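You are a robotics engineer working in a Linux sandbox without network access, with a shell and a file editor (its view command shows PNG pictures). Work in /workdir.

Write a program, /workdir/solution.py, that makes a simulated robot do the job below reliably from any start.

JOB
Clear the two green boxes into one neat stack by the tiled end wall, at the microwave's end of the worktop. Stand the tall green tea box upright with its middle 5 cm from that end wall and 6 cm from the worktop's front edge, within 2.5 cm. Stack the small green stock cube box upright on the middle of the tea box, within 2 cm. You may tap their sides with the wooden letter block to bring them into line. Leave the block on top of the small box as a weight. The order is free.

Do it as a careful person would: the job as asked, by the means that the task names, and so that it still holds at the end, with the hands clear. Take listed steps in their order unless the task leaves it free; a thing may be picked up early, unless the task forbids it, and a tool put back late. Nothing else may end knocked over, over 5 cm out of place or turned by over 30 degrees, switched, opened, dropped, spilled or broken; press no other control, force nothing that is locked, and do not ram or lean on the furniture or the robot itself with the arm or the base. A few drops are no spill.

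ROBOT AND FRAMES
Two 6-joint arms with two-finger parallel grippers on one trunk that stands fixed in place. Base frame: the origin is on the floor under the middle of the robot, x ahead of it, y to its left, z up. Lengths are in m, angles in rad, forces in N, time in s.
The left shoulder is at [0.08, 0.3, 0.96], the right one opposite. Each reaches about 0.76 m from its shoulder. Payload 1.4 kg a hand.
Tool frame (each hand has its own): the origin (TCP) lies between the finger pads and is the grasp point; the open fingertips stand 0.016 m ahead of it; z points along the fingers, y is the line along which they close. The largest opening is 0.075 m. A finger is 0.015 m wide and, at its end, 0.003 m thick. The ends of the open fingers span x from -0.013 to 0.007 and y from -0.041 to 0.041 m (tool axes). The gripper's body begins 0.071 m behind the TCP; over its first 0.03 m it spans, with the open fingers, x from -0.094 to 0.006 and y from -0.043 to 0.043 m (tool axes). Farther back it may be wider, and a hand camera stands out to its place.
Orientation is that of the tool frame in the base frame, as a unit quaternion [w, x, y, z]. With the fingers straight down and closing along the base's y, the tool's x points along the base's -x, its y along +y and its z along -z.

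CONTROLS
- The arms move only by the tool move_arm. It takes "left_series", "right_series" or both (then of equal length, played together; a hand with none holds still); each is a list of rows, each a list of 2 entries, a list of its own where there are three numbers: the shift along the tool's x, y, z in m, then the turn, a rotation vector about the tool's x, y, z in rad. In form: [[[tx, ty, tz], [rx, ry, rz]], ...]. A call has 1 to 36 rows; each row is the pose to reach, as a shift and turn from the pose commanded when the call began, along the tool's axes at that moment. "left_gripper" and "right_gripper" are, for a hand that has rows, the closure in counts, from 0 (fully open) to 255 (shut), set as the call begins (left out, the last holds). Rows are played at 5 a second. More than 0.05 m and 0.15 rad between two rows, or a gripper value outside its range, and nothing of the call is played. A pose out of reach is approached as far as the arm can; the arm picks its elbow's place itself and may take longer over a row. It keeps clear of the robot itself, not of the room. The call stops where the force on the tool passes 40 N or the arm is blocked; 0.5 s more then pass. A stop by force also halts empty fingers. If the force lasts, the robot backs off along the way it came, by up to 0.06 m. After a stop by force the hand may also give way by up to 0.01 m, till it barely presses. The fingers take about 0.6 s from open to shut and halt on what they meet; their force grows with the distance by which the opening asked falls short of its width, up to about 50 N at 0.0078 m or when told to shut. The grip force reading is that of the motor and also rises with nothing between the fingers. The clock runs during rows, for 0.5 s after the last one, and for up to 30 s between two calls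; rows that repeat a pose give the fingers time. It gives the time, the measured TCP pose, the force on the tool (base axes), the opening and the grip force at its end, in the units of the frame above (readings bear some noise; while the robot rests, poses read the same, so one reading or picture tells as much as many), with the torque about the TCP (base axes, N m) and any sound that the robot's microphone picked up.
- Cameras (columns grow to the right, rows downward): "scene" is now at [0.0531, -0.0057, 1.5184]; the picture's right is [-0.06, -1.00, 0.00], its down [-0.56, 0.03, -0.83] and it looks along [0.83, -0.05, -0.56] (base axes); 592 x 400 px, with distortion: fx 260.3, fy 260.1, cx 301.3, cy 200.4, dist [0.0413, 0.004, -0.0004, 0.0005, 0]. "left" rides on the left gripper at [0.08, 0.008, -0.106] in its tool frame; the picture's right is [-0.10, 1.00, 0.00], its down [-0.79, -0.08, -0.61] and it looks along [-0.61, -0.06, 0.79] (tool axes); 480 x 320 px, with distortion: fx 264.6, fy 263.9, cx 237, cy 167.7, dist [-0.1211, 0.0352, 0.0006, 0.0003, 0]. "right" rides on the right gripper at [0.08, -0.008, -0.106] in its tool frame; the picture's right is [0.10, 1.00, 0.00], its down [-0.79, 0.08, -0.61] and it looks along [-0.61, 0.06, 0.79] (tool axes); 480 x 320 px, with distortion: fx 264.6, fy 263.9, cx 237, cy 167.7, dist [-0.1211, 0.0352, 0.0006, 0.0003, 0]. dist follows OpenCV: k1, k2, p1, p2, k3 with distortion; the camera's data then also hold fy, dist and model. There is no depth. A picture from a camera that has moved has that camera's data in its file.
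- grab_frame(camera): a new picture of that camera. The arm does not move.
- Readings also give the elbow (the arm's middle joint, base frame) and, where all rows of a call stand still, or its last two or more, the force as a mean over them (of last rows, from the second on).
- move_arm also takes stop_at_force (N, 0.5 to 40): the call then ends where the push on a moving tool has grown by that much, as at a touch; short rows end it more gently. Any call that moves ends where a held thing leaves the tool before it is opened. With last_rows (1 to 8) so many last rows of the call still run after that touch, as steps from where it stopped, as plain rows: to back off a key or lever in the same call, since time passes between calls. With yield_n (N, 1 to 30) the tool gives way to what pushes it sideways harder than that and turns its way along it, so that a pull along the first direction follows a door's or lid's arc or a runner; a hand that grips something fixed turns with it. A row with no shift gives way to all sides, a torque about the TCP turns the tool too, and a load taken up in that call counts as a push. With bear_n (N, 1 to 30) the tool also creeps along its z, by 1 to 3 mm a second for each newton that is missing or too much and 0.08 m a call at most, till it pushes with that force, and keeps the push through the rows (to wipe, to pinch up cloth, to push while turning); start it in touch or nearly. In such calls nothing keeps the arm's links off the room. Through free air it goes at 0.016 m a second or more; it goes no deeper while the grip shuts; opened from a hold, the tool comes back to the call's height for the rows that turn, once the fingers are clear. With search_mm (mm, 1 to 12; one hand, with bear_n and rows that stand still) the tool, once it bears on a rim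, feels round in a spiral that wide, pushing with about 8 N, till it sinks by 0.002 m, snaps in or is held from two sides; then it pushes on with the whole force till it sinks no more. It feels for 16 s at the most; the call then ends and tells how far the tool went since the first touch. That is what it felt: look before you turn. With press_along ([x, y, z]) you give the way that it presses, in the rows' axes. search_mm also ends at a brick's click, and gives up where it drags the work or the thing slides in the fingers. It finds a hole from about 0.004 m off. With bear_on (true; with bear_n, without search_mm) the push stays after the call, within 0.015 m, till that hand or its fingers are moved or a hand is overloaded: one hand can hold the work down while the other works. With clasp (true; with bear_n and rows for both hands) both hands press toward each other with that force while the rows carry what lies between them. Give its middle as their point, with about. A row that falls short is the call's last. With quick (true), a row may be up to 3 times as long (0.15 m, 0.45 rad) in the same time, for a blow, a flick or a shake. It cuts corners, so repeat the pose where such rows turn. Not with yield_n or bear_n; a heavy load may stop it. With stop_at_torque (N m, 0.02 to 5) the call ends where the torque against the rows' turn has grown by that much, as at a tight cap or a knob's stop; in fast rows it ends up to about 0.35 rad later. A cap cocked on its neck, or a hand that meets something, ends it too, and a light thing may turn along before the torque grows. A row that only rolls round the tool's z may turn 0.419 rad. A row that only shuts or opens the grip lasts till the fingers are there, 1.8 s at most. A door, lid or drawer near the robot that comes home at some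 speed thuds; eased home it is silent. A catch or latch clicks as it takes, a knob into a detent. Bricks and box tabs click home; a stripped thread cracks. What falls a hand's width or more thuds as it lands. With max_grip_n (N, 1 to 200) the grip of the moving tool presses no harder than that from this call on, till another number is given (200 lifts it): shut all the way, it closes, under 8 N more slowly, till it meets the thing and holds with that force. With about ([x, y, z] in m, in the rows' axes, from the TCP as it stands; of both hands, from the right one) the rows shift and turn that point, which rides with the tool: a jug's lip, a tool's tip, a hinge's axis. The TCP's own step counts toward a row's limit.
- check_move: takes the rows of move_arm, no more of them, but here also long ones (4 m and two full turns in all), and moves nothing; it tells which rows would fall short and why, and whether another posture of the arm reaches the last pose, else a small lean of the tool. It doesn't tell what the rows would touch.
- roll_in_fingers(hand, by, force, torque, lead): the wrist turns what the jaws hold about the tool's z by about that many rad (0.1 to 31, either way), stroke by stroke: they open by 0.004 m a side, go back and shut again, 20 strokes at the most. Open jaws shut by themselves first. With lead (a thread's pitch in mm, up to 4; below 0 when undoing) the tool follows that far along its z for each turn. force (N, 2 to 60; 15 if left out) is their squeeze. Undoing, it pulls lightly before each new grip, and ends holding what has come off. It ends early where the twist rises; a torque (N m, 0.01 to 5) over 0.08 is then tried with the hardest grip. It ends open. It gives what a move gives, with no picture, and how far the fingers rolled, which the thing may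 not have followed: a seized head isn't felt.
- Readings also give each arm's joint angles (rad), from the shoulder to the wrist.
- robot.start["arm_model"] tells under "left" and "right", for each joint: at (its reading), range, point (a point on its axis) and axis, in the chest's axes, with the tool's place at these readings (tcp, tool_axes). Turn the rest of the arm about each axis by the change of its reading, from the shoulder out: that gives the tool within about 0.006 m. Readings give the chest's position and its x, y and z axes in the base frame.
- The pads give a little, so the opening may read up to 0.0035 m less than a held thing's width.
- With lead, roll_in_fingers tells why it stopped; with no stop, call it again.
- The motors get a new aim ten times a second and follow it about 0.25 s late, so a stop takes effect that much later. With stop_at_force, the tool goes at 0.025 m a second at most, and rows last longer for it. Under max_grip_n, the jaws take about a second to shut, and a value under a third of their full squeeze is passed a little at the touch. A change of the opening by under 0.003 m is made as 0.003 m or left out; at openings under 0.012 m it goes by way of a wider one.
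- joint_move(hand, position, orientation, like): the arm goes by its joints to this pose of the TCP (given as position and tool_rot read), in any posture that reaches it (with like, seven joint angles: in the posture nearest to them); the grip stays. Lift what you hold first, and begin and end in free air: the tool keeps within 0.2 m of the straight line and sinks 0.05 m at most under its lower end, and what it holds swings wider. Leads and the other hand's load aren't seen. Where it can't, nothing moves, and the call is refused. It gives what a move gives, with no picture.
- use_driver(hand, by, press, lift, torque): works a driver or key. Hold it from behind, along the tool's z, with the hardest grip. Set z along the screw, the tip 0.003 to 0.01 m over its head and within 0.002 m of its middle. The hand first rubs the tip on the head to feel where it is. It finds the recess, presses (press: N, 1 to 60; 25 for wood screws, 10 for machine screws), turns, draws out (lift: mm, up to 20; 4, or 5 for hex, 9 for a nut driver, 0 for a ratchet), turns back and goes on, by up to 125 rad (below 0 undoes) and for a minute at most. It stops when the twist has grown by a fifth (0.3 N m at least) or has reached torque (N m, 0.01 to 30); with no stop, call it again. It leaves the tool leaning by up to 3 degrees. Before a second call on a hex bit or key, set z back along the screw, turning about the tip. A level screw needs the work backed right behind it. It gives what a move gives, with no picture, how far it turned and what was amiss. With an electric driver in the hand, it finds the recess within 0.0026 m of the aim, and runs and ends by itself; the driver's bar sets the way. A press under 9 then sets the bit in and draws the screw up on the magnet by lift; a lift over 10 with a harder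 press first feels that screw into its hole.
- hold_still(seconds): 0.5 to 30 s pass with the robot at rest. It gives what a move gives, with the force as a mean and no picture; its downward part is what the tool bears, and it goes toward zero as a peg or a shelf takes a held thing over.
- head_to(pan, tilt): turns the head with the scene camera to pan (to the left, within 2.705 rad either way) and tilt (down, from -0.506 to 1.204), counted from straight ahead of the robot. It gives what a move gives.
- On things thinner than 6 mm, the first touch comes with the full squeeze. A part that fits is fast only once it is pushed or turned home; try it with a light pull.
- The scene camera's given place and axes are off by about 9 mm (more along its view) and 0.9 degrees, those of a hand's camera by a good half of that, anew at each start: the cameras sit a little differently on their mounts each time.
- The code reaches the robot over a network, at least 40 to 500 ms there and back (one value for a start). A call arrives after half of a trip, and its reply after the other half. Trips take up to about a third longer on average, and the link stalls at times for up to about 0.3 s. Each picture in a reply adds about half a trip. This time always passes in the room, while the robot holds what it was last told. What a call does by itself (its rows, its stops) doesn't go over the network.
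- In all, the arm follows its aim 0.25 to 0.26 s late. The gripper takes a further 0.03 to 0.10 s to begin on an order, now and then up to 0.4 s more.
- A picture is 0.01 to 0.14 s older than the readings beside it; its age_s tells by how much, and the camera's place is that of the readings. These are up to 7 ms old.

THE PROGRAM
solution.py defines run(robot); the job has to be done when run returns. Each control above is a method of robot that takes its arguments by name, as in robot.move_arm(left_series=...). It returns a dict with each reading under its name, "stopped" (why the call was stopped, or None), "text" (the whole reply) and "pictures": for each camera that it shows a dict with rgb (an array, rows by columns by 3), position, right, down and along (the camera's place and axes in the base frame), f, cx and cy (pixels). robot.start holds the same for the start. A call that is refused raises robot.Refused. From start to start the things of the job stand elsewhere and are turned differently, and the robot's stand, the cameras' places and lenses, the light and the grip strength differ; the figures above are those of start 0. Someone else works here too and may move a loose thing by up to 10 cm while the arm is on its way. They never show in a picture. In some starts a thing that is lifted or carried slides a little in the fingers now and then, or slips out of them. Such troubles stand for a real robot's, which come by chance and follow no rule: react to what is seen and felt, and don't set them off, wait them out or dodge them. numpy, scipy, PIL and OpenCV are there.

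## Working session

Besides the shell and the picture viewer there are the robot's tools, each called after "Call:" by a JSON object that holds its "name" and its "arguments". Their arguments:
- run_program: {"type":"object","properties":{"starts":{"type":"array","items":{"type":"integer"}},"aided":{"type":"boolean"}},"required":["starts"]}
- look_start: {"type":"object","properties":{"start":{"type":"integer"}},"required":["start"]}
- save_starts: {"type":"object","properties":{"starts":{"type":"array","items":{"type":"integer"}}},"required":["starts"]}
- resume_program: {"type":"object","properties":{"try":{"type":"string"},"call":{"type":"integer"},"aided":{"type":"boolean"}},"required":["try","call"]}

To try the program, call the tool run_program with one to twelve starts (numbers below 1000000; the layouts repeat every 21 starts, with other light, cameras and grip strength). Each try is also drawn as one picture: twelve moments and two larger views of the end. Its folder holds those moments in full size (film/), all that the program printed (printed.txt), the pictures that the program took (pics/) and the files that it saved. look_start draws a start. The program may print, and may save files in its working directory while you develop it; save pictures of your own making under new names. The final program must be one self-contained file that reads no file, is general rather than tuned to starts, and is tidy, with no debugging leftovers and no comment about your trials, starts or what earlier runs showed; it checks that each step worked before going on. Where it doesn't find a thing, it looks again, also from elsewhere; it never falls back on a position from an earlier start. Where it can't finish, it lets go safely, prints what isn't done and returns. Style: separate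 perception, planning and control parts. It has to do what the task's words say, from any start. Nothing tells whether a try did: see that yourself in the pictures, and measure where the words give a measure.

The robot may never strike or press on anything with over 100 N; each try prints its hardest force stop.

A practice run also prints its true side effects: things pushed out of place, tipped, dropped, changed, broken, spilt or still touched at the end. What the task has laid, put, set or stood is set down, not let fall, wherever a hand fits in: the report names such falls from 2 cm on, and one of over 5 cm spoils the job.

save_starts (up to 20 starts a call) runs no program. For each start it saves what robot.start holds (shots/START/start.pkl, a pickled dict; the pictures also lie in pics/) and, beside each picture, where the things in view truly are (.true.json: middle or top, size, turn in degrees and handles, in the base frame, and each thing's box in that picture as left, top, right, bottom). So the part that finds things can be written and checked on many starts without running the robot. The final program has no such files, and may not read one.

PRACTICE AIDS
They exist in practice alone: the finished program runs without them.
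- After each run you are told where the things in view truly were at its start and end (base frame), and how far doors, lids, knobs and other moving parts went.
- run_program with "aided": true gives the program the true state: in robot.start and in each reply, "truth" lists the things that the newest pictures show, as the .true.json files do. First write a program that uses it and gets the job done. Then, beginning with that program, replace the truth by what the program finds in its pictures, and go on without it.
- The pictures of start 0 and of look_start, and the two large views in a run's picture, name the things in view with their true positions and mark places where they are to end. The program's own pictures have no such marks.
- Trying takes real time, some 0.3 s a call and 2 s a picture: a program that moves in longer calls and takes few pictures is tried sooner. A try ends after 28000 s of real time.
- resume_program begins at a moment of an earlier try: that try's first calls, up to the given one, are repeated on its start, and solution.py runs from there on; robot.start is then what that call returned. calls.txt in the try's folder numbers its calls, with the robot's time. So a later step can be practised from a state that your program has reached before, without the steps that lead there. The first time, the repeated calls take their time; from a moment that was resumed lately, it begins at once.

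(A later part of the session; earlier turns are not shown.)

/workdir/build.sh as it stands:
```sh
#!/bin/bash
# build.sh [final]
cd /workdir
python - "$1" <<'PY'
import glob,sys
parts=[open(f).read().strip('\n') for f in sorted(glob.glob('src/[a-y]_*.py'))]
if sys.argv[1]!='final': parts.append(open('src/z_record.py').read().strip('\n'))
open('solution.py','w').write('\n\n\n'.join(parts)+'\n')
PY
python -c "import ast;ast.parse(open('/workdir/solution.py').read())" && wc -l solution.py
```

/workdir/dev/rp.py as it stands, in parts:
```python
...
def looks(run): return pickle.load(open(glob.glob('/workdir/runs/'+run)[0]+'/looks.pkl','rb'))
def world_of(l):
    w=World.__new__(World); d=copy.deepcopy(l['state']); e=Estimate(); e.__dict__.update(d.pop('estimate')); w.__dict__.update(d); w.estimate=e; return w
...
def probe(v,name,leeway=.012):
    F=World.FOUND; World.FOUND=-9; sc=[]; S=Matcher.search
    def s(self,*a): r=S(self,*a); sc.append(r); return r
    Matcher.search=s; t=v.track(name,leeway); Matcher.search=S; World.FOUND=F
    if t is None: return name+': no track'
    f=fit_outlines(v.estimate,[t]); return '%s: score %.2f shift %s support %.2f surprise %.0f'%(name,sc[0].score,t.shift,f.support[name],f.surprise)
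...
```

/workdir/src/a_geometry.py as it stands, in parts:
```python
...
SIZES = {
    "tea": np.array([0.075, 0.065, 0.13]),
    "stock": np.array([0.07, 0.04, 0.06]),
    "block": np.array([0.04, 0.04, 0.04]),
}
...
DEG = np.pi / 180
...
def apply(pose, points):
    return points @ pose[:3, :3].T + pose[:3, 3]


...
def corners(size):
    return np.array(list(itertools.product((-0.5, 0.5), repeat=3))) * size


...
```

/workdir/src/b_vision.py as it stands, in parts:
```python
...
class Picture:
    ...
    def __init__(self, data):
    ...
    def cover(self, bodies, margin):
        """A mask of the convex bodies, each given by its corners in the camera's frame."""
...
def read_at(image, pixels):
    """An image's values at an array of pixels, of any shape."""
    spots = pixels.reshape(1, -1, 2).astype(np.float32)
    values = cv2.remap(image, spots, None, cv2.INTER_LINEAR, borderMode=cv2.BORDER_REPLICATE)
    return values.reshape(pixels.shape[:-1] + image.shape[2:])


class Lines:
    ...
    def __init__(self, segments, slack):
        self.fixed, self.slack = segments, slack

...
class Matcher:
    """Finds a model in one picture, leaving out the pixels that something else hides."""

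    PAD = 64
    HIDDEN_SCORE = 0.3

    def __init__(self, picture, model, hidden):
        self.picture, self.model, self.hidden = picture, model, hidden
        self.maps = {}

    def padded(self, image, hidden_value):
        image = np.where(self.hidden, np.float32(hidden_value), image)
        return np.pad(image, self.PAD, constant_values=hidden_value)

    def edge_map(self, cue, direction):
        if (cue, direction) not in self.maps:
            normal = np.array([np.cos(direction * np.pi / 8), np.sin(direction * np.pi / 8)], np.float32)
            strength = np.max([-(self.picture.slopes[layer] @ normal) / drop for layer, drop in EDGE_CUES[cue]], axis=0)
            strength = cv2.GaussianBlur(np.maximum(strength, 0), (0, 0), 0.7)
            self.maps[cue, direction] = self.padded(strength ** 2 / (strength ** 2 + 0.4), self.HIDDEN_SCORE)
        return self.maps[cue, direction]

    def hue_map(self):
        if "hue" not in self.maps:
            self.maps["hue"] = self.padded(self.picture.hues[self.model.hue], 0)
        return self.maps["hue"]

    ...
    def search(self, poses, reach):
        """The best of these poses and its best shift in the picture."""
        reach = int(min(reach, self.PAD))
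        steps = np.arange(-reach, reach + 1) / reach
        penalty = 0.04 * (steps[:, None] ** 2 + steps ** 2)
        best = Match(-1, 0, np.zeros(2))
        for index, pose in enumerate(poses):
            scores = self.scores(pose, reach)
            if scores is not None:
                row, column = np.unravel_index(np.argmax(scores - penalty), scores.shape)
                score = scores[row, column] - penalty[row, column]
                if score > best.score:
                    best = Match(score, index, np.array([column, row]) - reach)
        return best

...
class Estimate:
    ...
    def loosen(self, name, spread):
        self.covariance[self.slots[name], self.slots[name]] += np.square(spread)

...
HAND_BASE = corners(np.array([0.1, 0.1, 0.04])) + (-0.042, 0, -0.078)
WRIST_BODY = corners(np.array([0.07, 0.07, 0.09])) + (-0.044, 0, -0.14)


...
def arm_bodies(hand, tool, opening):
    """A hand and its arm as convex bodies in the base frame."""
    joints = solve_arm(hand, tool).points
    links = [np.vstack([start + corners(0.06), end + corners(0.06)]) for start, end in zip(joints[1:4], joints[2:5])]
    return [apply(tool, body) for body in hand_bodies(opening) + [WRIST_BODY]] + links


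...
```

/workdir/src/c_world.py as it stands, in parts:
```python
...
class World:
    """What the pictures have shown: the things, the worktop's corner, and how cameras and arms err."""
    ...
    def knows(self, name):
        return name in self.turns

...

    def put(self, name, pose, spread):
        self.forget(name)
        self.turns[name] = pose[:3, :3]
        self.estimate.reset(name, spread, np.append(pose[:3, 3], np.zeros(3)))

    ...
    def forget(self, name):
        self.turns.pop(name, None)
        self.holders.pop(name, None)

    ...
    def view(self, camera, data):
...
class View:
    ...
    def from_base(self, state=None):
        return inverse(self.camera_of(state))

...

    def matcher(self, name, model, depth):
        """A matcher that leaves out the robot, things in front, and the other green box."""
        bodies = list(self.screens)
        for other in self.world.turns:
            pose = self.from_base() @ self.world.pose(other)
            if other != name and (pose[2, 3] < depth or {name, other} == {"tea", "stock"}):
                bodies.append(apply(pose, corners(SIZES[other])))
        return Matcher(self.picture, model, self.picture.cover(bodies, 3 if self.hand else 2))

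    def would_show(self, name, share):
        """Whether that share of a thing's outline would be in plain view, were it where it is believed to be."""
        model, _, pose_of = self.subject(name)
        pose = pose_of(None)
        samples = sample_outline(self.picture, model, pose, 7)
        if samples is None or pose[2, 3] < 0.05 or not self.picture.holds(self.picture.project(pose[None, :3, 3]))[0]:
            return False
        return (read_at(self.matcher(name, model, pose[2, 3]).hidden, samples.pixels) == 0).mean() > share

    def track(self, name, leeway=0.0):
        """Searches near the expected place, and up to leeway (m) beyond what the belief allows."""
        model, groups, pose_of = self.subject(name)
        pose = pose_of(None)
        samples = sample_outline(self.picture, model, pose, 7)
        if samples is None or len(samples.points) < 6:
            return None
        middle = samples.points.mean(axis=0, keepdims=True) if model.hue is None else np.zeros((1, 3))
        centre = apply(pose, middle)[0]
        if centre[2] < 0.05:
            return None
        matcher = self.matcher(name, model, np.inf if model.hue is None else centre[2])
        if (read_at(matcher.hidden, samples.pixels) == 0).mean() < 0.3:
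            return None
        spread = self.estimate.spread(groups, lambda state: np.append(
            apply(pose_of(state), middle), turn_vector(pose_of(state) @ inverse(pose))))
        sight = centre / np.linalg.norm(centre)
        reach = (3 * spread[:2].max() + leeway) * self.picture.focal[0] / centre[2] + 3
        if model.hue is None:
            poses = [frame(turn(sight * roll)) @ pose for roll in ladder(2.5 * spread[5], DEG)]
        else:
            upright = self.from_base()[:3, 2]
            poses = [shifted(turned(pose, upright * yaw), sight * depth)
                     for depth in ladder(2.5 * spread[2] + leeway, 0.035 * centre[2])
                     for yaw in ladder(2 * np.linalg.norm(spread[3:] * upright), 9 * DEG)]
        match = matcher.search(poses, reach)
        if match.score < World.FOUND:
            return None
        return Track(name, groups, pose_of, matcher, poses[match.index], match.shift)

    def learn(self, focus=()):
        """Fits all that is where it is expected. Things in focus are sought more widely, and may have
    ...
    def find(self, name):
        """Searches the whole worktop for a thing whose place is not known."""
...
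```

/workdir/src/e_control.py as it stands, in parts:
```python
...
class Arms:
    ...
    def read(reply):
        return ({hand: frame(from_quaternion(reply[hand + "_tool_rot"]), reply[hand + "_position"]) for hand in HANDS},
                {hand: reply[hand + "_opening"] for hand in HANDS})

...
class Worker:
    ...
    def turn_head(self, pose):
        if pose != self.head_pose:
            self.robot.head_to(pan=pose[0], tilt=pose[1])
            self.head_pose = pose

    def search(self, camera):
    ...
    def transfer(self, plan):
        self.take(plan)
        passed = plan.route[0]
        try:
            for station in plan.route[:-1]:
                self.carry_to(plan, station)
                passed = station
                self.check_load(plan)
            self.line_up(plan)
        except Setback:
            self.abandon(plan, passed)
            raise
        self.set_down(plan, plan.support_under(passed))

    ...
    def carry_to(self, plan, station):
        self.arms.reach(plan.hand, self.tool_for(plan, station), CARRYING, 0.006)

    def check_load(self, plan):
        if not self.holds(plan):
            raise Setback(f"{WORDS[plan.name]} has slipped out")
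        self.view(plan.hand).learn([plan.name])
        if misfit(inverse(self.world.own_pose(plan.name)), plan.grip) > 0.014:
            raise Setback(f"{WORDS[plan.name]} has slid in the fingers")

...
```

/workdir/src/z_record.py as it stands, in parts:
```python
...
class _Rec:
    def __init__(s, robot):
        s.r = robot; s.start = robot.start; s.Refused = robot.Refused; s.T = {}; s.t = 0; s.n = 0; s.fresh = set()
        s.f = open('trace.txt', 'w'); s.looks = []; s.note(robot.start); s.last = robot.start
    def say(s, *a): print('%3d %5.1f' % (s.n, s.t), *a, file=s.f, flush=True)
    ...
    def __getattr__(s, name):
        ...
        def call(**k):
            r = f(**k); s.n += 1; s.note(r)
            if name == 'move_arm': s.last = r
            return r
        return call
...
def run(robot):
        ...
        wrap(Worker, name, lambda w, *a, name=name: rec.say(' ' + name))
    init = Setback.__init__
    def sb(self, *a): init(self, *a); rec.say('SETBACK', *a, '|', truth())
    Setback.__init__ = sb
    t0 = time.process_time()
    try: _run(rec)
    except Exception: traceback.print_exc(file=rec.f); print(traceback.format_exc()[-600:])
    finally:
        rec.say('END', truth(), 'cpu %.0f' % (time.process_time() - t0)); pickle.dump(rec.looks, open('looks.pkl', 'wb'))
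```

View /tmp/s.png

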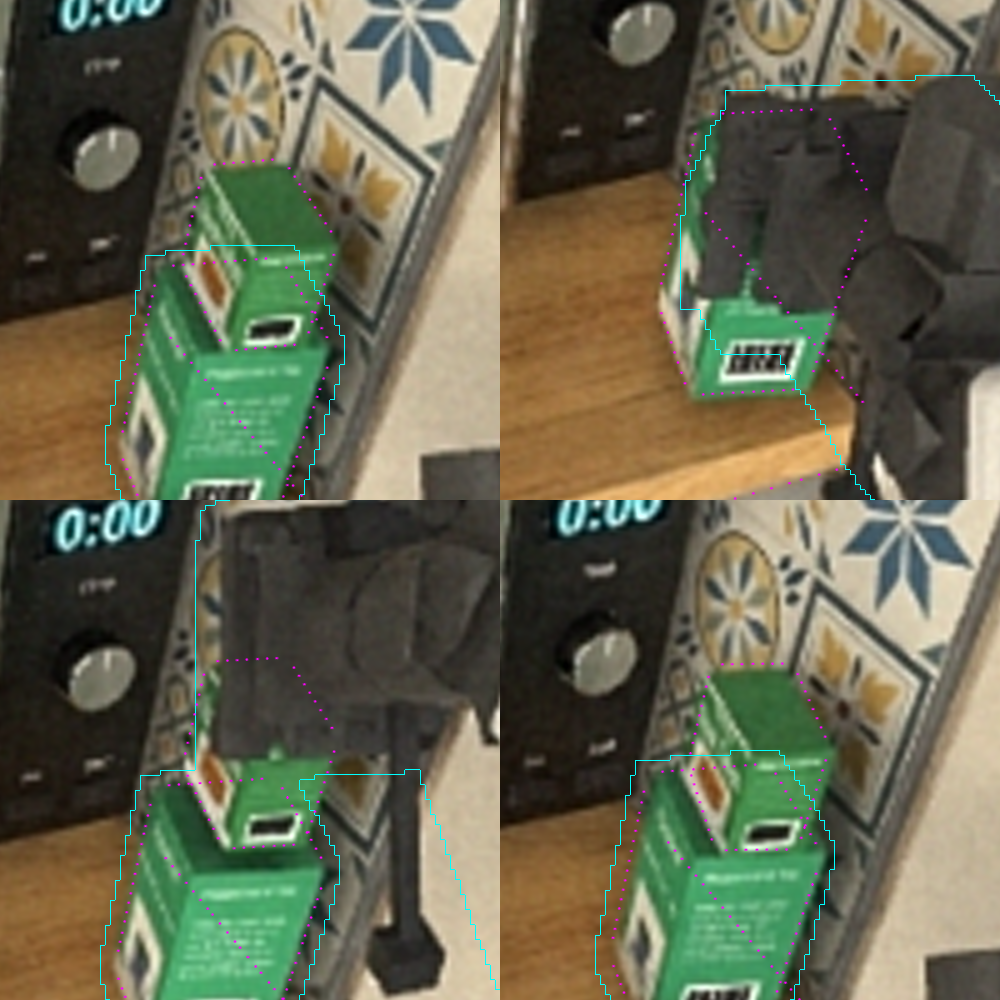

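```bash
cd /workdir; cat > dev/ed.py <<'EOF'
def sub(path,*pairs):
    path='/workdir/src/'+path; s=open(path).read()
    for a,b in zip(pairs[::2],pairs[1::2]):
        assert s.count(a)==1,(s.count(a),a)
        s=s.replace(a,b)
    open(path,'w').write(s)
def cut(path,start,end,new):
    path='/workdir/src/'+path; s=open(path).read()
    assert s.count(start)==1,(s.count(start),start)
    a=s.index(start); b=s.index(end,a) if end else len(s)
    open(path,'w').write(s[:a]+new+s[b:])
EOF
cd dev; python - <<'EOF'
from ed import *
sub('b_vision.py',
'''    """Finds a model in one picture, leaving out the pixels that something else hides."""''',
'''    """Finds a model in one picture. Nothing of it shows on the covered pixels, and no outline on the hidden ones."""''',
'''    def __init__(self, picture, model, hidden):
        self.picture, self.model, self.hidden = picture, model, hidden
        self.maps = {}

    def padded(self, image, hidden_value):
        image = np.where(self.hidden, np.float32(hidden_value), image)
        return np.pad(image, self.PAD, constant_values=hidden_value)
''','''    def __init__(self, picture, model, covered, backdrop=0):
        self.picture, self.model, self.covered, self.hidden = picture, model, covered, covered | backdrop
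        self.maps = {}

    def padded(self, image, mask, neutral):
        return np.pad(np.where(mask, np.float32(neutral), image), self.PAD, constant_values=neutral)

    def visible_share(self, pixels):
        return (read_at(self.hidden, pixels) == 0).mean()
''',
'self.padded(strength ** 2 / (strength ** 2 + 0.4), self.HIDDEN_SCORE)','self.padded(strength ** 2 / (strength ** 2 + 0.4), self.hidden,\n                                                    self.HIDDEN_SCORE)',
'self.padded(self.picture.hues[self.model.hue], 0)','self.padded(self.picture.hues[self.model.hue], self.covered, 0)',
'''0.04 * (steps''','''0.04 * (steps''',
'''WRIST_BODY = corners(np.array([0.07, 0.07, 0.09])) + (-0.044, 0, -0.14)
''','''WRIST_BODY = corners(np.array([0.06, 0.06, 0.09])) + (-0.044, 0, -0.14)
CAMERA_STICK = corners(np.array([0.11, 0.022, 0.022])) + (0.048, 0, -0.118)
''','[WRIST_BODY]]','[WRIST_BODY, CAMERA_STICK]]')
cut('c_world.py','    def matcher(self','    def would_show','''    def matcher(self, name, model, depth):
        """A matcher that leaves out the robot and things in front, and expects no outline against the other box."""
        in_front, behind, margin = list(self.screens), [], 3 if self.hand else 2
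        for other in self.world.turns.keys() - {name}:
            pose = self.from_base() @ self.world.pose(other)
            if pose[2, 3] < depth or {name, other} == {"tea", "stock"}:
                (in_front if pose[2, 3] < depth else behind).append(apply(pose, corners(SIZES[other])))
        return Matcher(self.picture, model, self.picture.cover(in_front, margin), self.picture.cover(behind, margin))

''')
sub('c_world.py',
'''        return (read_at(self.matcher(name, model, pose[2, 3]).hidden, samples.pixels) == 0).mean() > share''',
'''        return self.matcher(name, model, pose[2, 3]).visible_share(samples.pixels) > share''',
'''        if (read_at(matcher.hidden, samples.pixels) == 0).mean() < 0.3:
            return None''','''        visible = matcher.visible_share(samples.pixels)
        if visible < 0.25:
            return None''',
'''        if match.score < World.FOUND:
            return None''','''        if match.score < World.FOUND * (0.3 + 0.7 * visible):
            return None''',
'''    def put(self, name''','''    def note_head_turn(self):
        self.estimate.loosen("scene", [0.001] * 3 + [0.4 * DEG] * 3)

    def put(self, name''')
sub('e_control.py','''            self.head_pose = pose
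''','''            self.world.note_head_turn()
            self.head_pose = pose
''',
'''                self.carry_to(plan, station)
                passed = station
                self.check_load(plan)
''','''                self.carry_to(plan, station)
                passed = station
                self.check_load(plan)
                self.carry_to(plan, station)
''')
sub('z_record.py',"            if name == 'move_arm': s.last = r\n","            if name == 'move_arm': s.last = r; s.calls.append((s.n, k, {a: b for a, b in r.items() if a not in ('pictures', 'truth')}))\n",
"s.looks = [];","s.looks = []; s.calls = [(0, {}, {a: b for a, b in robot.start.items() if a not in ('pictures', 'truth')})];",
"open('looks.pkl', 'wb'))","open('looks.pkl', 'wb')); pickle.dump(rec.calls, open('calls.pkl', 'wb'))")
EOF
python - <<'EOF'
from rp import *
L=looks('009_start3'); ims=[]
for i,n in((49,'stock'),(33,'tea'),(45,'stock'),(61,'stock')):
    l=L[i]; w=world_of(l); v=w.view(l['cam'],l['data']); print(i,probe(v,n),probe(v,'tea'),v.learn([n]))
for i in(49,50,51,52,64,65):
    l=L[i]; w=world_of(l); v=w.view(l['cam'],l['data']); w.forget('stock'); v.learn([]); v.find('stock'); print(i,w.knows('stock') and (w.pose('stock')[:3,3]*1e3,w.pose('stock')[:,0]))
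EOF
cd ..; ./build.sh
```

```text
49 stock: score 0.71 shift [1 1] support 1.00 surprise 4 tea: score 0.76 shift [ 0 -1] support 1.00 surprise 0 {'edge', 'block', 'tea', 'stock'}
33 tea: score 0.45 shift [1 1] support 1.00 surprise 1 tea: score 0.45 shift [1 1] support 1.00 surprise 1 {'edge', 'block', 'tea', 'stock'}
45 stock: no track tea: score 0.79 shift [0 1] support 1.00 surprise 1 {'edge', 'block', 'tea'}
61 stock: score 0.59 shift [2 2] support 0.74 surprise 10 tea: score 0.77 shift [1 0] support 1.00 surprise 10 {'edge', 'block', 'tea', 'stock'}
49 (array([ 519.7 , -437.32, 1070.58]), array([-0.99,  0.15, -0.  ,  0.  ]))
50 (array([ 526.16, -438.44, 1070.43]), array([-0.98,  0.21, -0.  ,  0.  ]))
51 False
52 (array([ 527.11, -439.95, 1070.3 ]), array([-0.95,  0.32, -0.  ,  0.  ]))
64 False
65 False
1684 solution.py
```

Call:
{"name": "run_program", "arguments": {"starts": [0,2,4,5], "aided": true}}

```text
start 0: the program ran to its end; ended at 348 s after 253 calls; force stops 0; side effects: none; picture: runs/010_start0/film.png
truly, at the start (base frame, m): box of peppermint tea middle [0.638, 0.079, 0.975], turned -100.0 degrees; worktop over the washer top [0.831, 0.154, 0.91], turned -180.0 degrees; box of stock cubes middle [0.576, -0.312, 0.94], turned -180.0 degrees; letter block a middle [0.605, -0.135, 0.93], turned -53.0 degrees; washing machine power button middle [0.478, 0.314, 0.787], slid to -0.0 (shut 0.0, open 0.003); washing machine start button middle [0.478, 0.279, 0.745], slid to -0.0 (shut 0.0, open 0.003); washing machine programme dial middle [0.471, 0.521, 0.765], turned to 0.0 degrees (shut 0.0, open 240.0); stop button middle [0.732, -0.459, 0.953], slid to -0.0 (shut 0.0, open 0.002); door middle [0.748, -0.266,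 1.043], turned to 0.0 degrees (shut 0.0, open 100.0); start button middle [0.732, -0.503, 0.953], slid to -0.0 (shut 0.0, open 0.002); time dial middle [0.723, -0.481, 1.048], turned to 0.0 degrees (shut 0.0, open 330.0); back door handle middle [0.411, -0.692, 1.07], turned to -0.0 degrees (shut 0.0, open 40.0); washing machine detergent drawer middle [0.544, 0.693, 0.757], slid to 0.0 (shut 0.0, open 0.16)
truly, at the end (base frame, m): box of peppermint tea middle [0.582, -0.489, 0.975], turned 166.0 degrees; worktop over the washer top [0.831, 0.154, 0.91], turned -180.0 degrees; box of stock cubes middle [0.583, -0.493, 1.07], turned 164.0 degrees; letter block a middle [0.581, -0.492, 1.12], turned -105.0 degrees; washing machine power button middle [0.478, 0.314, 0.787], slid to -0.0 (shut 0.0, open 0.003); washing machine start button middle [0.478, 0.279, 0.745], slid to -0.0 (shut 0.0, open 0.003); back door handle middle [0.411, -0.692, 1.07], turned to -0.0 degrees (shut 0.0, open 40.0); back door thumb-turn middle [0.45, -0.71, 0.95], turned to 90.0 degrees (shut 90.0, open 0.0); stop button middle [0.732, -0.459, 0.953], slid to -0.0 (shut 0.0, open 0.002)
truly, parts that move: washing machine power button slides from 0 (shut) to 3 (open) mm: -0 at the start, -0 to -0 on the way, -0 at the end; washing machine start button slides from 0 (shut) to 3 (open) mm: -0 at the start, -0 to -0 on the way, -0 at the end; washing machine programme dial turns from 0 (shut) to 240 (open) degrees: 0 at the start, 0 to 0 on the way, 0 at the end; stop button slides from 0 (shut) to 2 (open) mm: -0 at the start, -0 to -0 on the way, -0 at the end; door turns from 0 (shut) to 100 (open) degrees: 0 at the start, 0 to 0 on the way, 0 at the end; start button slides from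 0 (shut) to 2 (open) mm: -0 at the start, -0 to -0 on the way, -0 at the end; time dial turns from 0 (shut) to 330 (open) degrees: 0 at the start, 0 to 0 on the way, 0 at the end; back door handle turns from 0 (shut) to 40 (open) degrees: -0 at the start, -0 to -0 on the way, -0 at the end
Done: the stack stands, with the block on top.

start 2: the program ran to its end; ended at 342 s after 234 calls; force stops 0; side effects: letter block a tipped; letter block a on the floor; letter block a was dropped, not set down; picture: runs/010_start2/film.png
truly, at the start (base frame, m): box of peppermint tea middle [0.583, 0.033, 0.975], turned 180.0 degrees; worktop over the washer top [0.781, 0.154, 0.91], turned -180.0 degrees; letter block a middle [0.542, -0.173, 0.93], turned -117.0 degrees; washing machine power button middle [0.428, 0.314, 0.787], slid to -0.0 (shut 0.0, open 0.003); washing machine start button middle [0.428, 0.279, 0.745], slid to -0.0 (shut 0.0, open 0.003); washing machine programme dial middle [0.421, 0.521, 0.765], turned to 0.0 degrees (shut 0.0, open 240.0); door middle [0.698, -0.266, 1.043], turned to 0.0 degrees (shut 0.0, open 100.0); time dial middle [0.673, -0.481, 1.048], turned to 0.0 degrees (shut 0.0, open 330.0); back door thumb-turn middle [0.4, -0.71, 0.95], turned to 90.0 degrees (shut 90.0, open 0.0); washing machine detergent drawer middle [0.494, 0.693, 0.757], slid to 0.0 (shut 0.0, open 0.16); back door handle middle [0.361, -0.692, 1.07], turned to -0.0 degrees (shut 0.0, open 40.0)
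truly, at the end (base frame, m): box of peppermint tea middle [0.538, -0.491, 0.975], turned 164.0 degrees; worktop over the washer top [0.781, 0.154, 0.91], turned -180.0 degrees; box of stock cubes middle [0.536, -0.501, 1.07], turned 169.0 degrees; washing machine power button middle [0.428, 0.314, 0.787], slid to -0.0 (shut 0.0, open 0.003); washing machine start button middle [0.428, 0.279, 0.745], slid to -0.0 (shut 0.0, open 0.003); washing machine programme dial middle [0.421, 0.521, 0.765], turned to 0.0 degrees (shut 0.0, open 240.0); back door handle middle [0.361, -0.692, 1.07], turned to -0.0 degrees (shut 0.0, open 40.0); stop button middle [0.682, -0.459, 0.953], slid to -0.0 (shut 0.0, open 0.002); back door thumb-turn middle [0.4, -0.71, 0.95], turned to 90.0 degrees (shut 90.0, open 0.0); door middle [0.698, -0.266, 1.043], turned to 0.0 degrees (shut 0.0, open 100.0); time dial middle [0.673, -0.481, 1.048], turned to 0.0 degrees (shut 0.0, open 330.0); start button middle [0.682, -0.503, 0.953], slid to -0.0 (shut 0.0, open 0.002)
truly, parts that move: washing machine power button slides from 0 (shut) to 3 (open) mm: -0 at the start, -0 to -0 on the way, -0 at the end; washing machine start button slides from 0 (shut) to 3 (open) mm: -0 at the start, -0 to -0 on the way, -0 at the end; washing machine programme dial turns from 0 (shut) to 240 (open) degrees: 0 at the start, 0 to 0 on the way, 0 at the end; door turns from 0 (shut) to 100 (open) degrees: 0 at the start, 0 to 0 on the way, 0 at the end; time dial turns from 0 (shut) to 330 (open) degrees: 0 at the start, 0 to 0 on the way, 0 at the end; back door thumb-turn turns from 90 (shut) to 0 (open) degrees: 90 at the start, 90 to 90 on the way, 90 at the end; washing machine detergent drawer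 slides from 0 (shut) to 160 (open) mm: 0 at the start, 0 to 0 on the way, 0 at the end; back door handle turns from 0 (shut) to 40 (open) degrees: -0 at the start, -0 to -0 on the way, -0 at the end
Setback: the letter block is not where it was
Setback: stopped in row 8 (right hand): the held thing left the tool; the commanded pose is now the measured one
Not done: the letter block not in place.

start 4: the program ran to its end; ended at 304 s after 228 calls; force stops 0; side effects: none; picture: runs/010_start4/film.png
truly, at the start (base frame, m): box of peppermint tea middle [0.633, 0.151, 0.975], turned 175.0 degrees; box of stock cubes middle [0.582, -0.391, 0.94], turned -180.0 degrees; letter block a middle [0.603, -0.084, 0.93], turned 163.0 degrees; washing machine power button middle [0.478, 0.314, 0.787], slid to -0.0 (shut 0.0, open 0.003); washing machine start button middle [0.478, 0.279, 0.745], slid to -0.0 (shut 0.0, open 0.003); washing machine programme dial middle [0.471, 0.521, 0.765], turned to 0.0 degrees (shut 0.0, open 240.0); stop button middle [0.732, -0.459, 0.953], slid to -0.0 (shut 0.0, open 0.002); door middle [0.748, -0.266, 1.043], turned to 0.0 degrees (shut 0.0, open 100.0); start button middle [0.732, -0.503, 0.953], slid to -0.0 (shut 0.0, open 0.002); time dial middle [0.723, -0.481, 1.048], turned to 0.0 degrees (shut 0.0, open 330.0); back door handle middle [0.411, -0.692, 1.07], turned to -0.0 degrees (shut 0.0, open 40.0); washing machine detergent drawer middle [0.544, 0.693, 0.757], slid to 0.0 (shut 0.0, open 0.16)
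truly, at the end (base frame, m): box of peppermint tea middle [0.585, -0.487, 0.975], turned 164.0 degrees; worktop over the washer top [0.831, 0.154, 0.91], turned -180.0 degrees; box of stock cubes middle [0.584, -0.487, 1.07], turned 166.0 degrees; letter block a middle [0.582, -0.485, 1.12], turned 168.0 degrees; washing machine power button middle [0.478, 0.314, 0.787], slid to -0.0 (shut 0.0, open 0.003); washing machine start button middle [0.478, 0.279, 0.745], slid to -0.0 (shut 0.0, open 0.003); back door handle middle [0.411, -0.692, 1.07], turned to -0.0 degrees (shut 0.0, open 40.0); back door thumb-turn middle [0.45, -0.71, 0.95], turned to 90.0 degrees (shut 90.0, open 0.0); stop button middle [0.732, -0.459, 0.953], slid to -0.0 (shut 0.0, open 0.002); time dial middle [0.723, -0.481, 1.048], turned to 0.0 degrees (shut 0.0, open 330.0)
truly, parts that move: washing machine power button slides from 0 (shut) to 3 (open) mm: -0 at the start, -0 to -0 on the way, -0 at the end; washing machine start button slides from 0 (shut) to 3 (open) mm: -0 at the start, -0 to -0 on the way, -0 at the end; washing machine programme dial turns from 0 (shut) to 240 (open) degrees: 0 at the start, 0 to 0 on the way, 0 at the end; stop button slides from 0 (shut) to 2 (open) mm: -0 at the start, -0 to -0 on the way, -0 at the end; door turns from 0 (shut) to 100 (open) degrees: 0 at the start, 0 to 0 on the way, 0 at the end; start button slides from 0 (shut) to 2 (open) mm: -0 at the start, -0 to -0 on the way, -0 at the end; time dial turns from 0 (shut) to 330 (open) degrees: 0 at the start, 0 to 0 on the way, 0 at the end; back door handle turns from 0 (shut) to 40 (open) degrees: -0 at the start, -0 to -0 on the way, -0 at the end
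Done: the stack stands, with the block on top.

start 5: the program ran to its end; ended at 212 s after 112 calls; force stops 0; side effects: none; picture: runs/010_start5/film.png
truly, at the start (base frame, m): box of peppermint tea middle [0.658, 0.073, 0.975], turned 98.0 degrees; worktop over the washer top [0.831, 0.154, 0.91], turned -180.0 degrees; box of stock cubes middle [0.567, -0.33, 0.94], turned -180.0 degrees; letter block a middle [0.626, -0.095, 0.93], turned -164.0 degrees; washing machine power button middle [0.478, 0.314, 0.787], slid to -0.0 (shut 0.0, open 0.003); washing machine start button middle [0.478, 0.279, 0.745], slid to -0.0 (shut 0.0, open 0.003); washing machine programme dial middle [0.471, 0.521, 0.765], turned to 0.0 degrees (shut 0.0, open 240.0); stop button middle [0.732, -0.459, 0.953], slid to -0.0 (shut 0.0, open 0.002); door middle [0.748, -0.266, 1.043], turned to 0.0 degrees (shut 0.0, open 100.0); start button middle [0.732, -0.503, 0.953], slid to -0.0 (shut 0.0, open 0.002); time dial middle [0.723, -0.481, 1.048], turned to 0.0 degrees (shut 0.0, open 330.0); back door thumb-turn middle [0.45, -0.71, 0.95], turned to 90.0 degrees (shut 90.0, open 0.0); back door handle middle [0.411, -0.692, 1.07], turned to -0.0 degrees (shut 0.0, open 40.0); washing machine detergent drawer middle [0.544, 0.693, 0.757], slid to 0.0 (shut 0.0, open 0.16)
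truly, at the end (base frame, m): box of peppermint tea middle [0.755, 0.111, 0.975], turned 132.0 degrees; box of stock cubes middle [0.687, -0.301, 0.94], turned -180.0 degrees; letter block a middle [0.685, -0.182, 0.93], turned -179.0 degrees; washing machine power button middle [0.478, 0.314, 0.787], slid to -0.0 (shut 0.0, open 0.003); washing machine start button middle [0.478, 0.279, 0.745], slid to -0.0 (shut 0.0, open 0.003); washing machine programme dial middle [0.471, 0.521, 0.765], turned to 0.0 degrees (shut 0.0, open 240.0); back door handle middle [0.411, -0.692, 1.07], turned to -0.0 degrees (shut 0.0, open 40.0); back door thumb-turn middle [0.45, -0.71, 0.95], turned to 90.0 degrees (shut 90.0, open 0.0); stop button middle [0.732, -0.459, 0.953], slid to -0.0 (shut 0.0, open 0.002); door middle [0.748, -0.266, 1.043], turned to 0.0 degrees (shut 0.0, open 100.0); time dial middle [0.723, -0.481, 1.048], turned to 0.0 degrees (shut 0.0, open 330.0)
truly, parts that move: washing machine power button slides from 0 (shut) to 3 (open) mm: -0 at the start, -0 to -0 on the way, -0 at the end; washing machine start button slides from 0 (shut) to 3 (open) mm: -0 at the start, -0 to -0 on the way, -0 at the end; washing machine programme dial turns from 0 (shut) to 240 (open) degrees: 0 at the start, 0 to 0 on the way, 0 at the end; stop button slides from 0 (shut) to 2 (open) mm: -0 at the start, -0 to -0 on the way, -0 at the end; door turns from 0 (shut) to 100 (open) degrees: 0 at the start, 0 to 0 on the way, 0 at the end; start button slides from 0 (shut) to 2 (open) mm: -0 at the start, -0 to -0 on the way, -0 at the end; time dial turns from 0 (shut) to 330 (open) degrees: 0 at the start, 0 to 0 on the way, 0 at the end; back door thumb-turn turns from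 90 (shut) to 0 (open) degrees: 90 at the start, 90 to 90 on the way, 90 at the end
Setback: the stock cube box is not where it was
Not done: the tea box, the stock cube box, the letter block not in place.
```

```bash
cd /workdir; grep -h "TRANSFER\|SETBACK\|END\|PUSH" runs/010_start2/trace.txt | cut -c1-220; n=$(grep -n "left the tool" runs/010_start2/trace.txt | cut -d: -f1); sed -n "$((n-12)),$((n+10))p" runs/010_start2/trace.txt | cut -c1-170; echo; awk '/PUSH/{f=1} f' runs/010_start5/trace.txt | cut -c1-170 | head -24;  grep -h "TRANSFER\|SETBACK\|END\|PUSH" runs/010_start5/trace.txt | cut -c1-220
```

```text
  4   6.5 TRANSFER stock right az0 p50 to [622 -296 940] m6 | te[583 33 975] y180 t0 st[592 -373 940] y-180 t0 bl[542 -173 930] y-117 t0
 33  46.3 TRANSFER block right az62 p50 to [629 -177 930] m6 | te[583 33 975] y180 t0 st[627 -291 940] y-179 t0 bl[542 -173 930] y-117 t0
 60  86.6 TRANSFER tea right az-0 p80 to [532 -489 975] m5 | te[583 33 975] y180 t0 st[627 -291 940] y-179 t0 bl[633 -173 930] y-180 t0
104 145.1 TRANSFER stock right az1 p58 to [536 -487 1070] m5 | te[537 -487 975] y166 t0 st[627 -291 940] y-179 t0 bl[633 -173 930] y-180 t0
134 185.9 TRANSFER block right az-1 p50 to [542 -155 930] m6 | te[538 -487 975] y166 t0 st[538 -490 1070] y167 t0 bl[633 -173 930] y-180 t0
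141 194.4 SETBACK the letter block is not where it was | te[538 -487 975] y166 t0 st[538 -490 1070] y167 t0 bl[628 -114 930] y161 t0
144 201.0 TRANSFER block right az-20 p50 to [542 -115 930] m6 | te[538 -487 975] y166 t0 st[538 -490 1070] y167 t0 bl[628 -114 930] y161 t0
175 243.7 TRANSFER block right az-0 p70 to [536 -490 1121] m2 | te[538 -487 975] y166 t0 st[538 -490 1070] y167 t0 bl[542 -115 930] y180 t0
200 281.4 SETBACK stopped in row 8 (right hand): the held thing left the tool; the commanded pose is now the measured one | te[538 -491 975] y164 t0 st[536 -501 1070] y169 t0 bl[335 -26 57] y-135 t96
234 342.0 END te[538 -491 975] y164 t0 st[536 -501 1070] y169 t0 bl[316 -44 20] y-51 t90 cpu 21
188 263.3     move r [545 -115 956] err [-1 -1 -15] [-1 1 0] lead [1 1 12] F [1 -0 -3] block [540 -117 931] y180 t1
189 264.4     move r [545 -115 956] err [1 -0 -0] [-0 0 -0] lead [0 1 12] F [-1 -0 -3] block [542 -117 945] y179 t0
190 264.4   look#62 right ['block'] -> block | cor[2 -4] te[-1 -1 1] 5 st[-2 1 0] 4 bl*[2 1 1] 1
191 268.4     move r [573 -365 955] err [-3 2 6] [1 -0 -0] lead [4 -1 5] F [-4 1 -0] block [569 -359 933] y169 t5
192 269.6     move r [573 -365 955] err [2 1 5] [0 -1 0] lead [2 -2 0] F [-4 0 1] block [573 -360 932] y169 t5
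193 269.6   look#63 right ['block'] -> tea | cor[2 -4] te[-1 -1 1] 5 st[-2 1 0] 4 bl*[1 -3 20] 2
194 271.1     move r [573 -365 955] err [3 0 5] [-0 -1 0] lead [-1 -2 -5] F [1 1 3] block [575 -362 931] y169 t4
195 272.3     move r [573 -365 955] err [3 0 5] [-0 -1 0] lead [-4 -3 -10] F [1 -0 2] block [575 -362 931] y169 t4
196 273.4     move r [573 -365 955] err [3 -0 5] [-0 -1 0] lead [-8 -2 -15] F [0 1 2] block [575 -362 931] y169 t4
197 276.3     move r [573 -365 1146] err [-8 -1 -23] [0 3 -0] lead [1 -2 7] F [-1 1 -3] block [560 -363 1094] y169 t5
198 277.7     move r [573 -365 1146] err [-3 -1 2] [-0 0 -0] lead [4 -1 5] F [-8 1 -6] block [567 -364 1119] y169 t4
199 277.7   look#64 right ['block'] ->  | cor[2 -4] te[-1 -1 1] 5 st[-2 1 0] 4 bl*[1 -2 20] 2
200 281.4 SETBACK stopped in row 8 (right hand): the held thing left the tool; the commanded pose is now the measured one | te[538 -491 975] y164 t0 st[536 -501 1070] y16
200 281.4  abandon
201 285.6     move r [573 -365 1146] err [-2 -1 -3] [-0 0 0] lead [2 1 3] F [-0 -0 -1] block [316 -44 20] y-51 t90
201 285.6  set_down
202 291.7     move r [571 -366 935] err [4 -1 8] [-0 -1 -0] lead [-2 2 -5] F [-0 0 2] block [316 -44 20] y-51 t90
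203 293.1     move r [571 -366 935] err [-0 -0 1] [0 -0 0] lead [-2 2 -6] F [-1 -1 3] block [316 -44 20] y-51 t90
204 295.4     move r [522 -359 950] err [1 -0 -8] [0 0 0] lead [-2 2 2] F [3 -1 -0]
205 297.4     move r [467 -350 978] err [-2 1 -3] [0 1 0] lead [-0 2 6] F [1 -1 -2]
206 297.4   look#65 right ['block'] -> tea | cor[2 -5] te[-1 3 0] 5 st[0 11 0] 2 bl[253 -322 910] 42
206 297.4  withdraw
207 301.3     move r [388 -335 1004] err [5 -2 7] [0 -1 0] lead [-4 3 -2] F [2 -1 1]

 65 110.0 PUSH tea right to [679 95] yaw 122 | te[658 73 975] y98 t0 st[687 -301 940] y-180 t0 bl[685 -182 930] y-179 t0
 66 118.0     grip r 0 ->0.0 21.0
 67 122.4     move r [502 26 983] err [-2 -4 -0] [0 -0 0] lead [2 3 -1] F [-3 -3 -1]
 68 122.4   look#24 right ['tea'] -> edge,tea | cor[-4 -14] te[-4 -1 -0] 0 st[-1 -4 0] 1 bl[-2 -4 0] -1
 69 125.3     move r [590 38 943] err [-1 3 5] [0 -0 -0] lead [3 -1 -6] F [-8 -5 0]
 70 126.7     move r [590 38 943] err [-0 1 -1] [0 0 0] lead [3 -2 -5] F [-4 -2 1]
 71 126.7   look#25 right ['tea'] -> edge,tea | cor[-5 -14] te[-4 -1 -0] 0 st[-1 -4 0] 1 bl[-2 -4 0] -1
 72 128.7     move r [590 38 943] err [2 0 -4] [-0 1 -0] lead [1 -2 -1] F [0 1 0]
 73 130.1     move r [590 38 943] err [-0 -1 -8] [-0 1 0] lead [0 -1 7] F [5 4 -0]
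 74 131.4     move r [590 38 943] err [-0 -1 -2] [0 -0 0] lead [1 -1 9] F [5 3 -1]
 75 132.8     move r [590 38 943] err [-1 -1 -3] [-0 0 0] lead [1 0 12] F [-1 0 -3]
 76 134.2     move r [590 38 943] err [0 0 3] [0 0 0] lead [1 0 10] F [-2 -1 -2]
 77 134.2   look#26 right ['tea'] -> edge,tea | cor[-5 -14] te[-4 -2 -0] 0 st[-1 -4 0] 1 bl[-2 -4 0] -1
 78 140.0     move r [649 50 943] err [-2 1 18] [1 -2 -0] lead [3 -1 -7] F [-7 -4 -1]
 79 142.4     move r [550 36 983] err [4 -1 -14] [-1 1 0] lead [-2 -1 7] F [6 3 0]
 80 146.8     move r [310 -330 960] err [-1 1 13] [1 -1 -1] lead [-1 -2 -5] F [1 -1 1]
 80 146.8  survey
 81 146.8   look#27 scene ['stock', 'block', 'tea'] -> block,edge,stock,tea,wall | cor[-5 -13] te[-5 -2 -0] -0 st[-1 -4 -0] 1 bl[-3 -3 0] -1
 81 146.8 PUSH tea left to [709 104] yaw 133 | te[695 80 975] y109 t0 st[687 -301 940] y-180 t0 bl[685 -182 930] y-179 t0
 82 151.2     grip l 0 ->0.0 40.4
 83 155.4     move l [544 30 981] err [-3 2 1] [-0 0 -0] lead [3 -2 -1] F [-4 5 1]
 84 155.4   look#28 left ['tea'] -> edge,tea | cor[-4 -13] te[-3 -2 -0] -0 st[-0 -4 0] 1 bl[-2 -3 0] -1
 85 158.4     move l [635 35 941] err [2 -3 2] [-0 -1 0] lead [2 1 -4] F [0 -2 1]
 86 159.8     move l [635 35 941] err [2 -3 -1] [-0 -0 0] lead [-0 3 -3] F [2 -2 0]
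  4   7.1 TRANSFER stock right az-2 p50 to [690 -304 940] m6 | te[658 73 975] y98 t0 st[567 -330 940] y-180 t0 bl[626 -95 930] y-164 t0
 10  16.4 SETBACK the stock cube box is not where it was | te[658 73 975] y98 t0 st[590 -402 940] y180 t0 bl[626 -95 930] y-164 t0
 13  23.4 TRANSFER stock right az-2 p50 to [683 -304 940] m6 | te[658 73 975] y98 t0 st[590 -402 940] y180 t0 bl[626 -95 930] y-164 t0
 41  68.8 TRANSFER block right az16 p50 to [679 -183 930] m6 | te[658 73 975] y98 t0 st[687 -301 940] y-180 t0 bl[626 -95 930] y-164 t0
 65 110.0 PUSH tea right to [679 95] yaw 122 | te[658 73 975] y98 t0 st[687 -301 940] y-180 t0 bl[685 -182 930] y-179 t0
 81 146.8 PUSH tea left to [709 104] yaw 133 | te[695 80 975] y109 t0 st[687 -301 940] y-180 t0 bl[685 -182 930] y-179 t0
100 183.9 PUSH tea left to [733 119] yaw 146 | te[724 91 975] y120 t0 st[687 -301 940] y-180 t0 bl[685 -182 930] y-179 t0
112 208.8 END te[755 111 975] y132 t0 st[687 -301 940] y-180 t0 bl[685 -182 930] y-179 t0 cpu 12
```

View /workdir/runs/010_start2/film.png

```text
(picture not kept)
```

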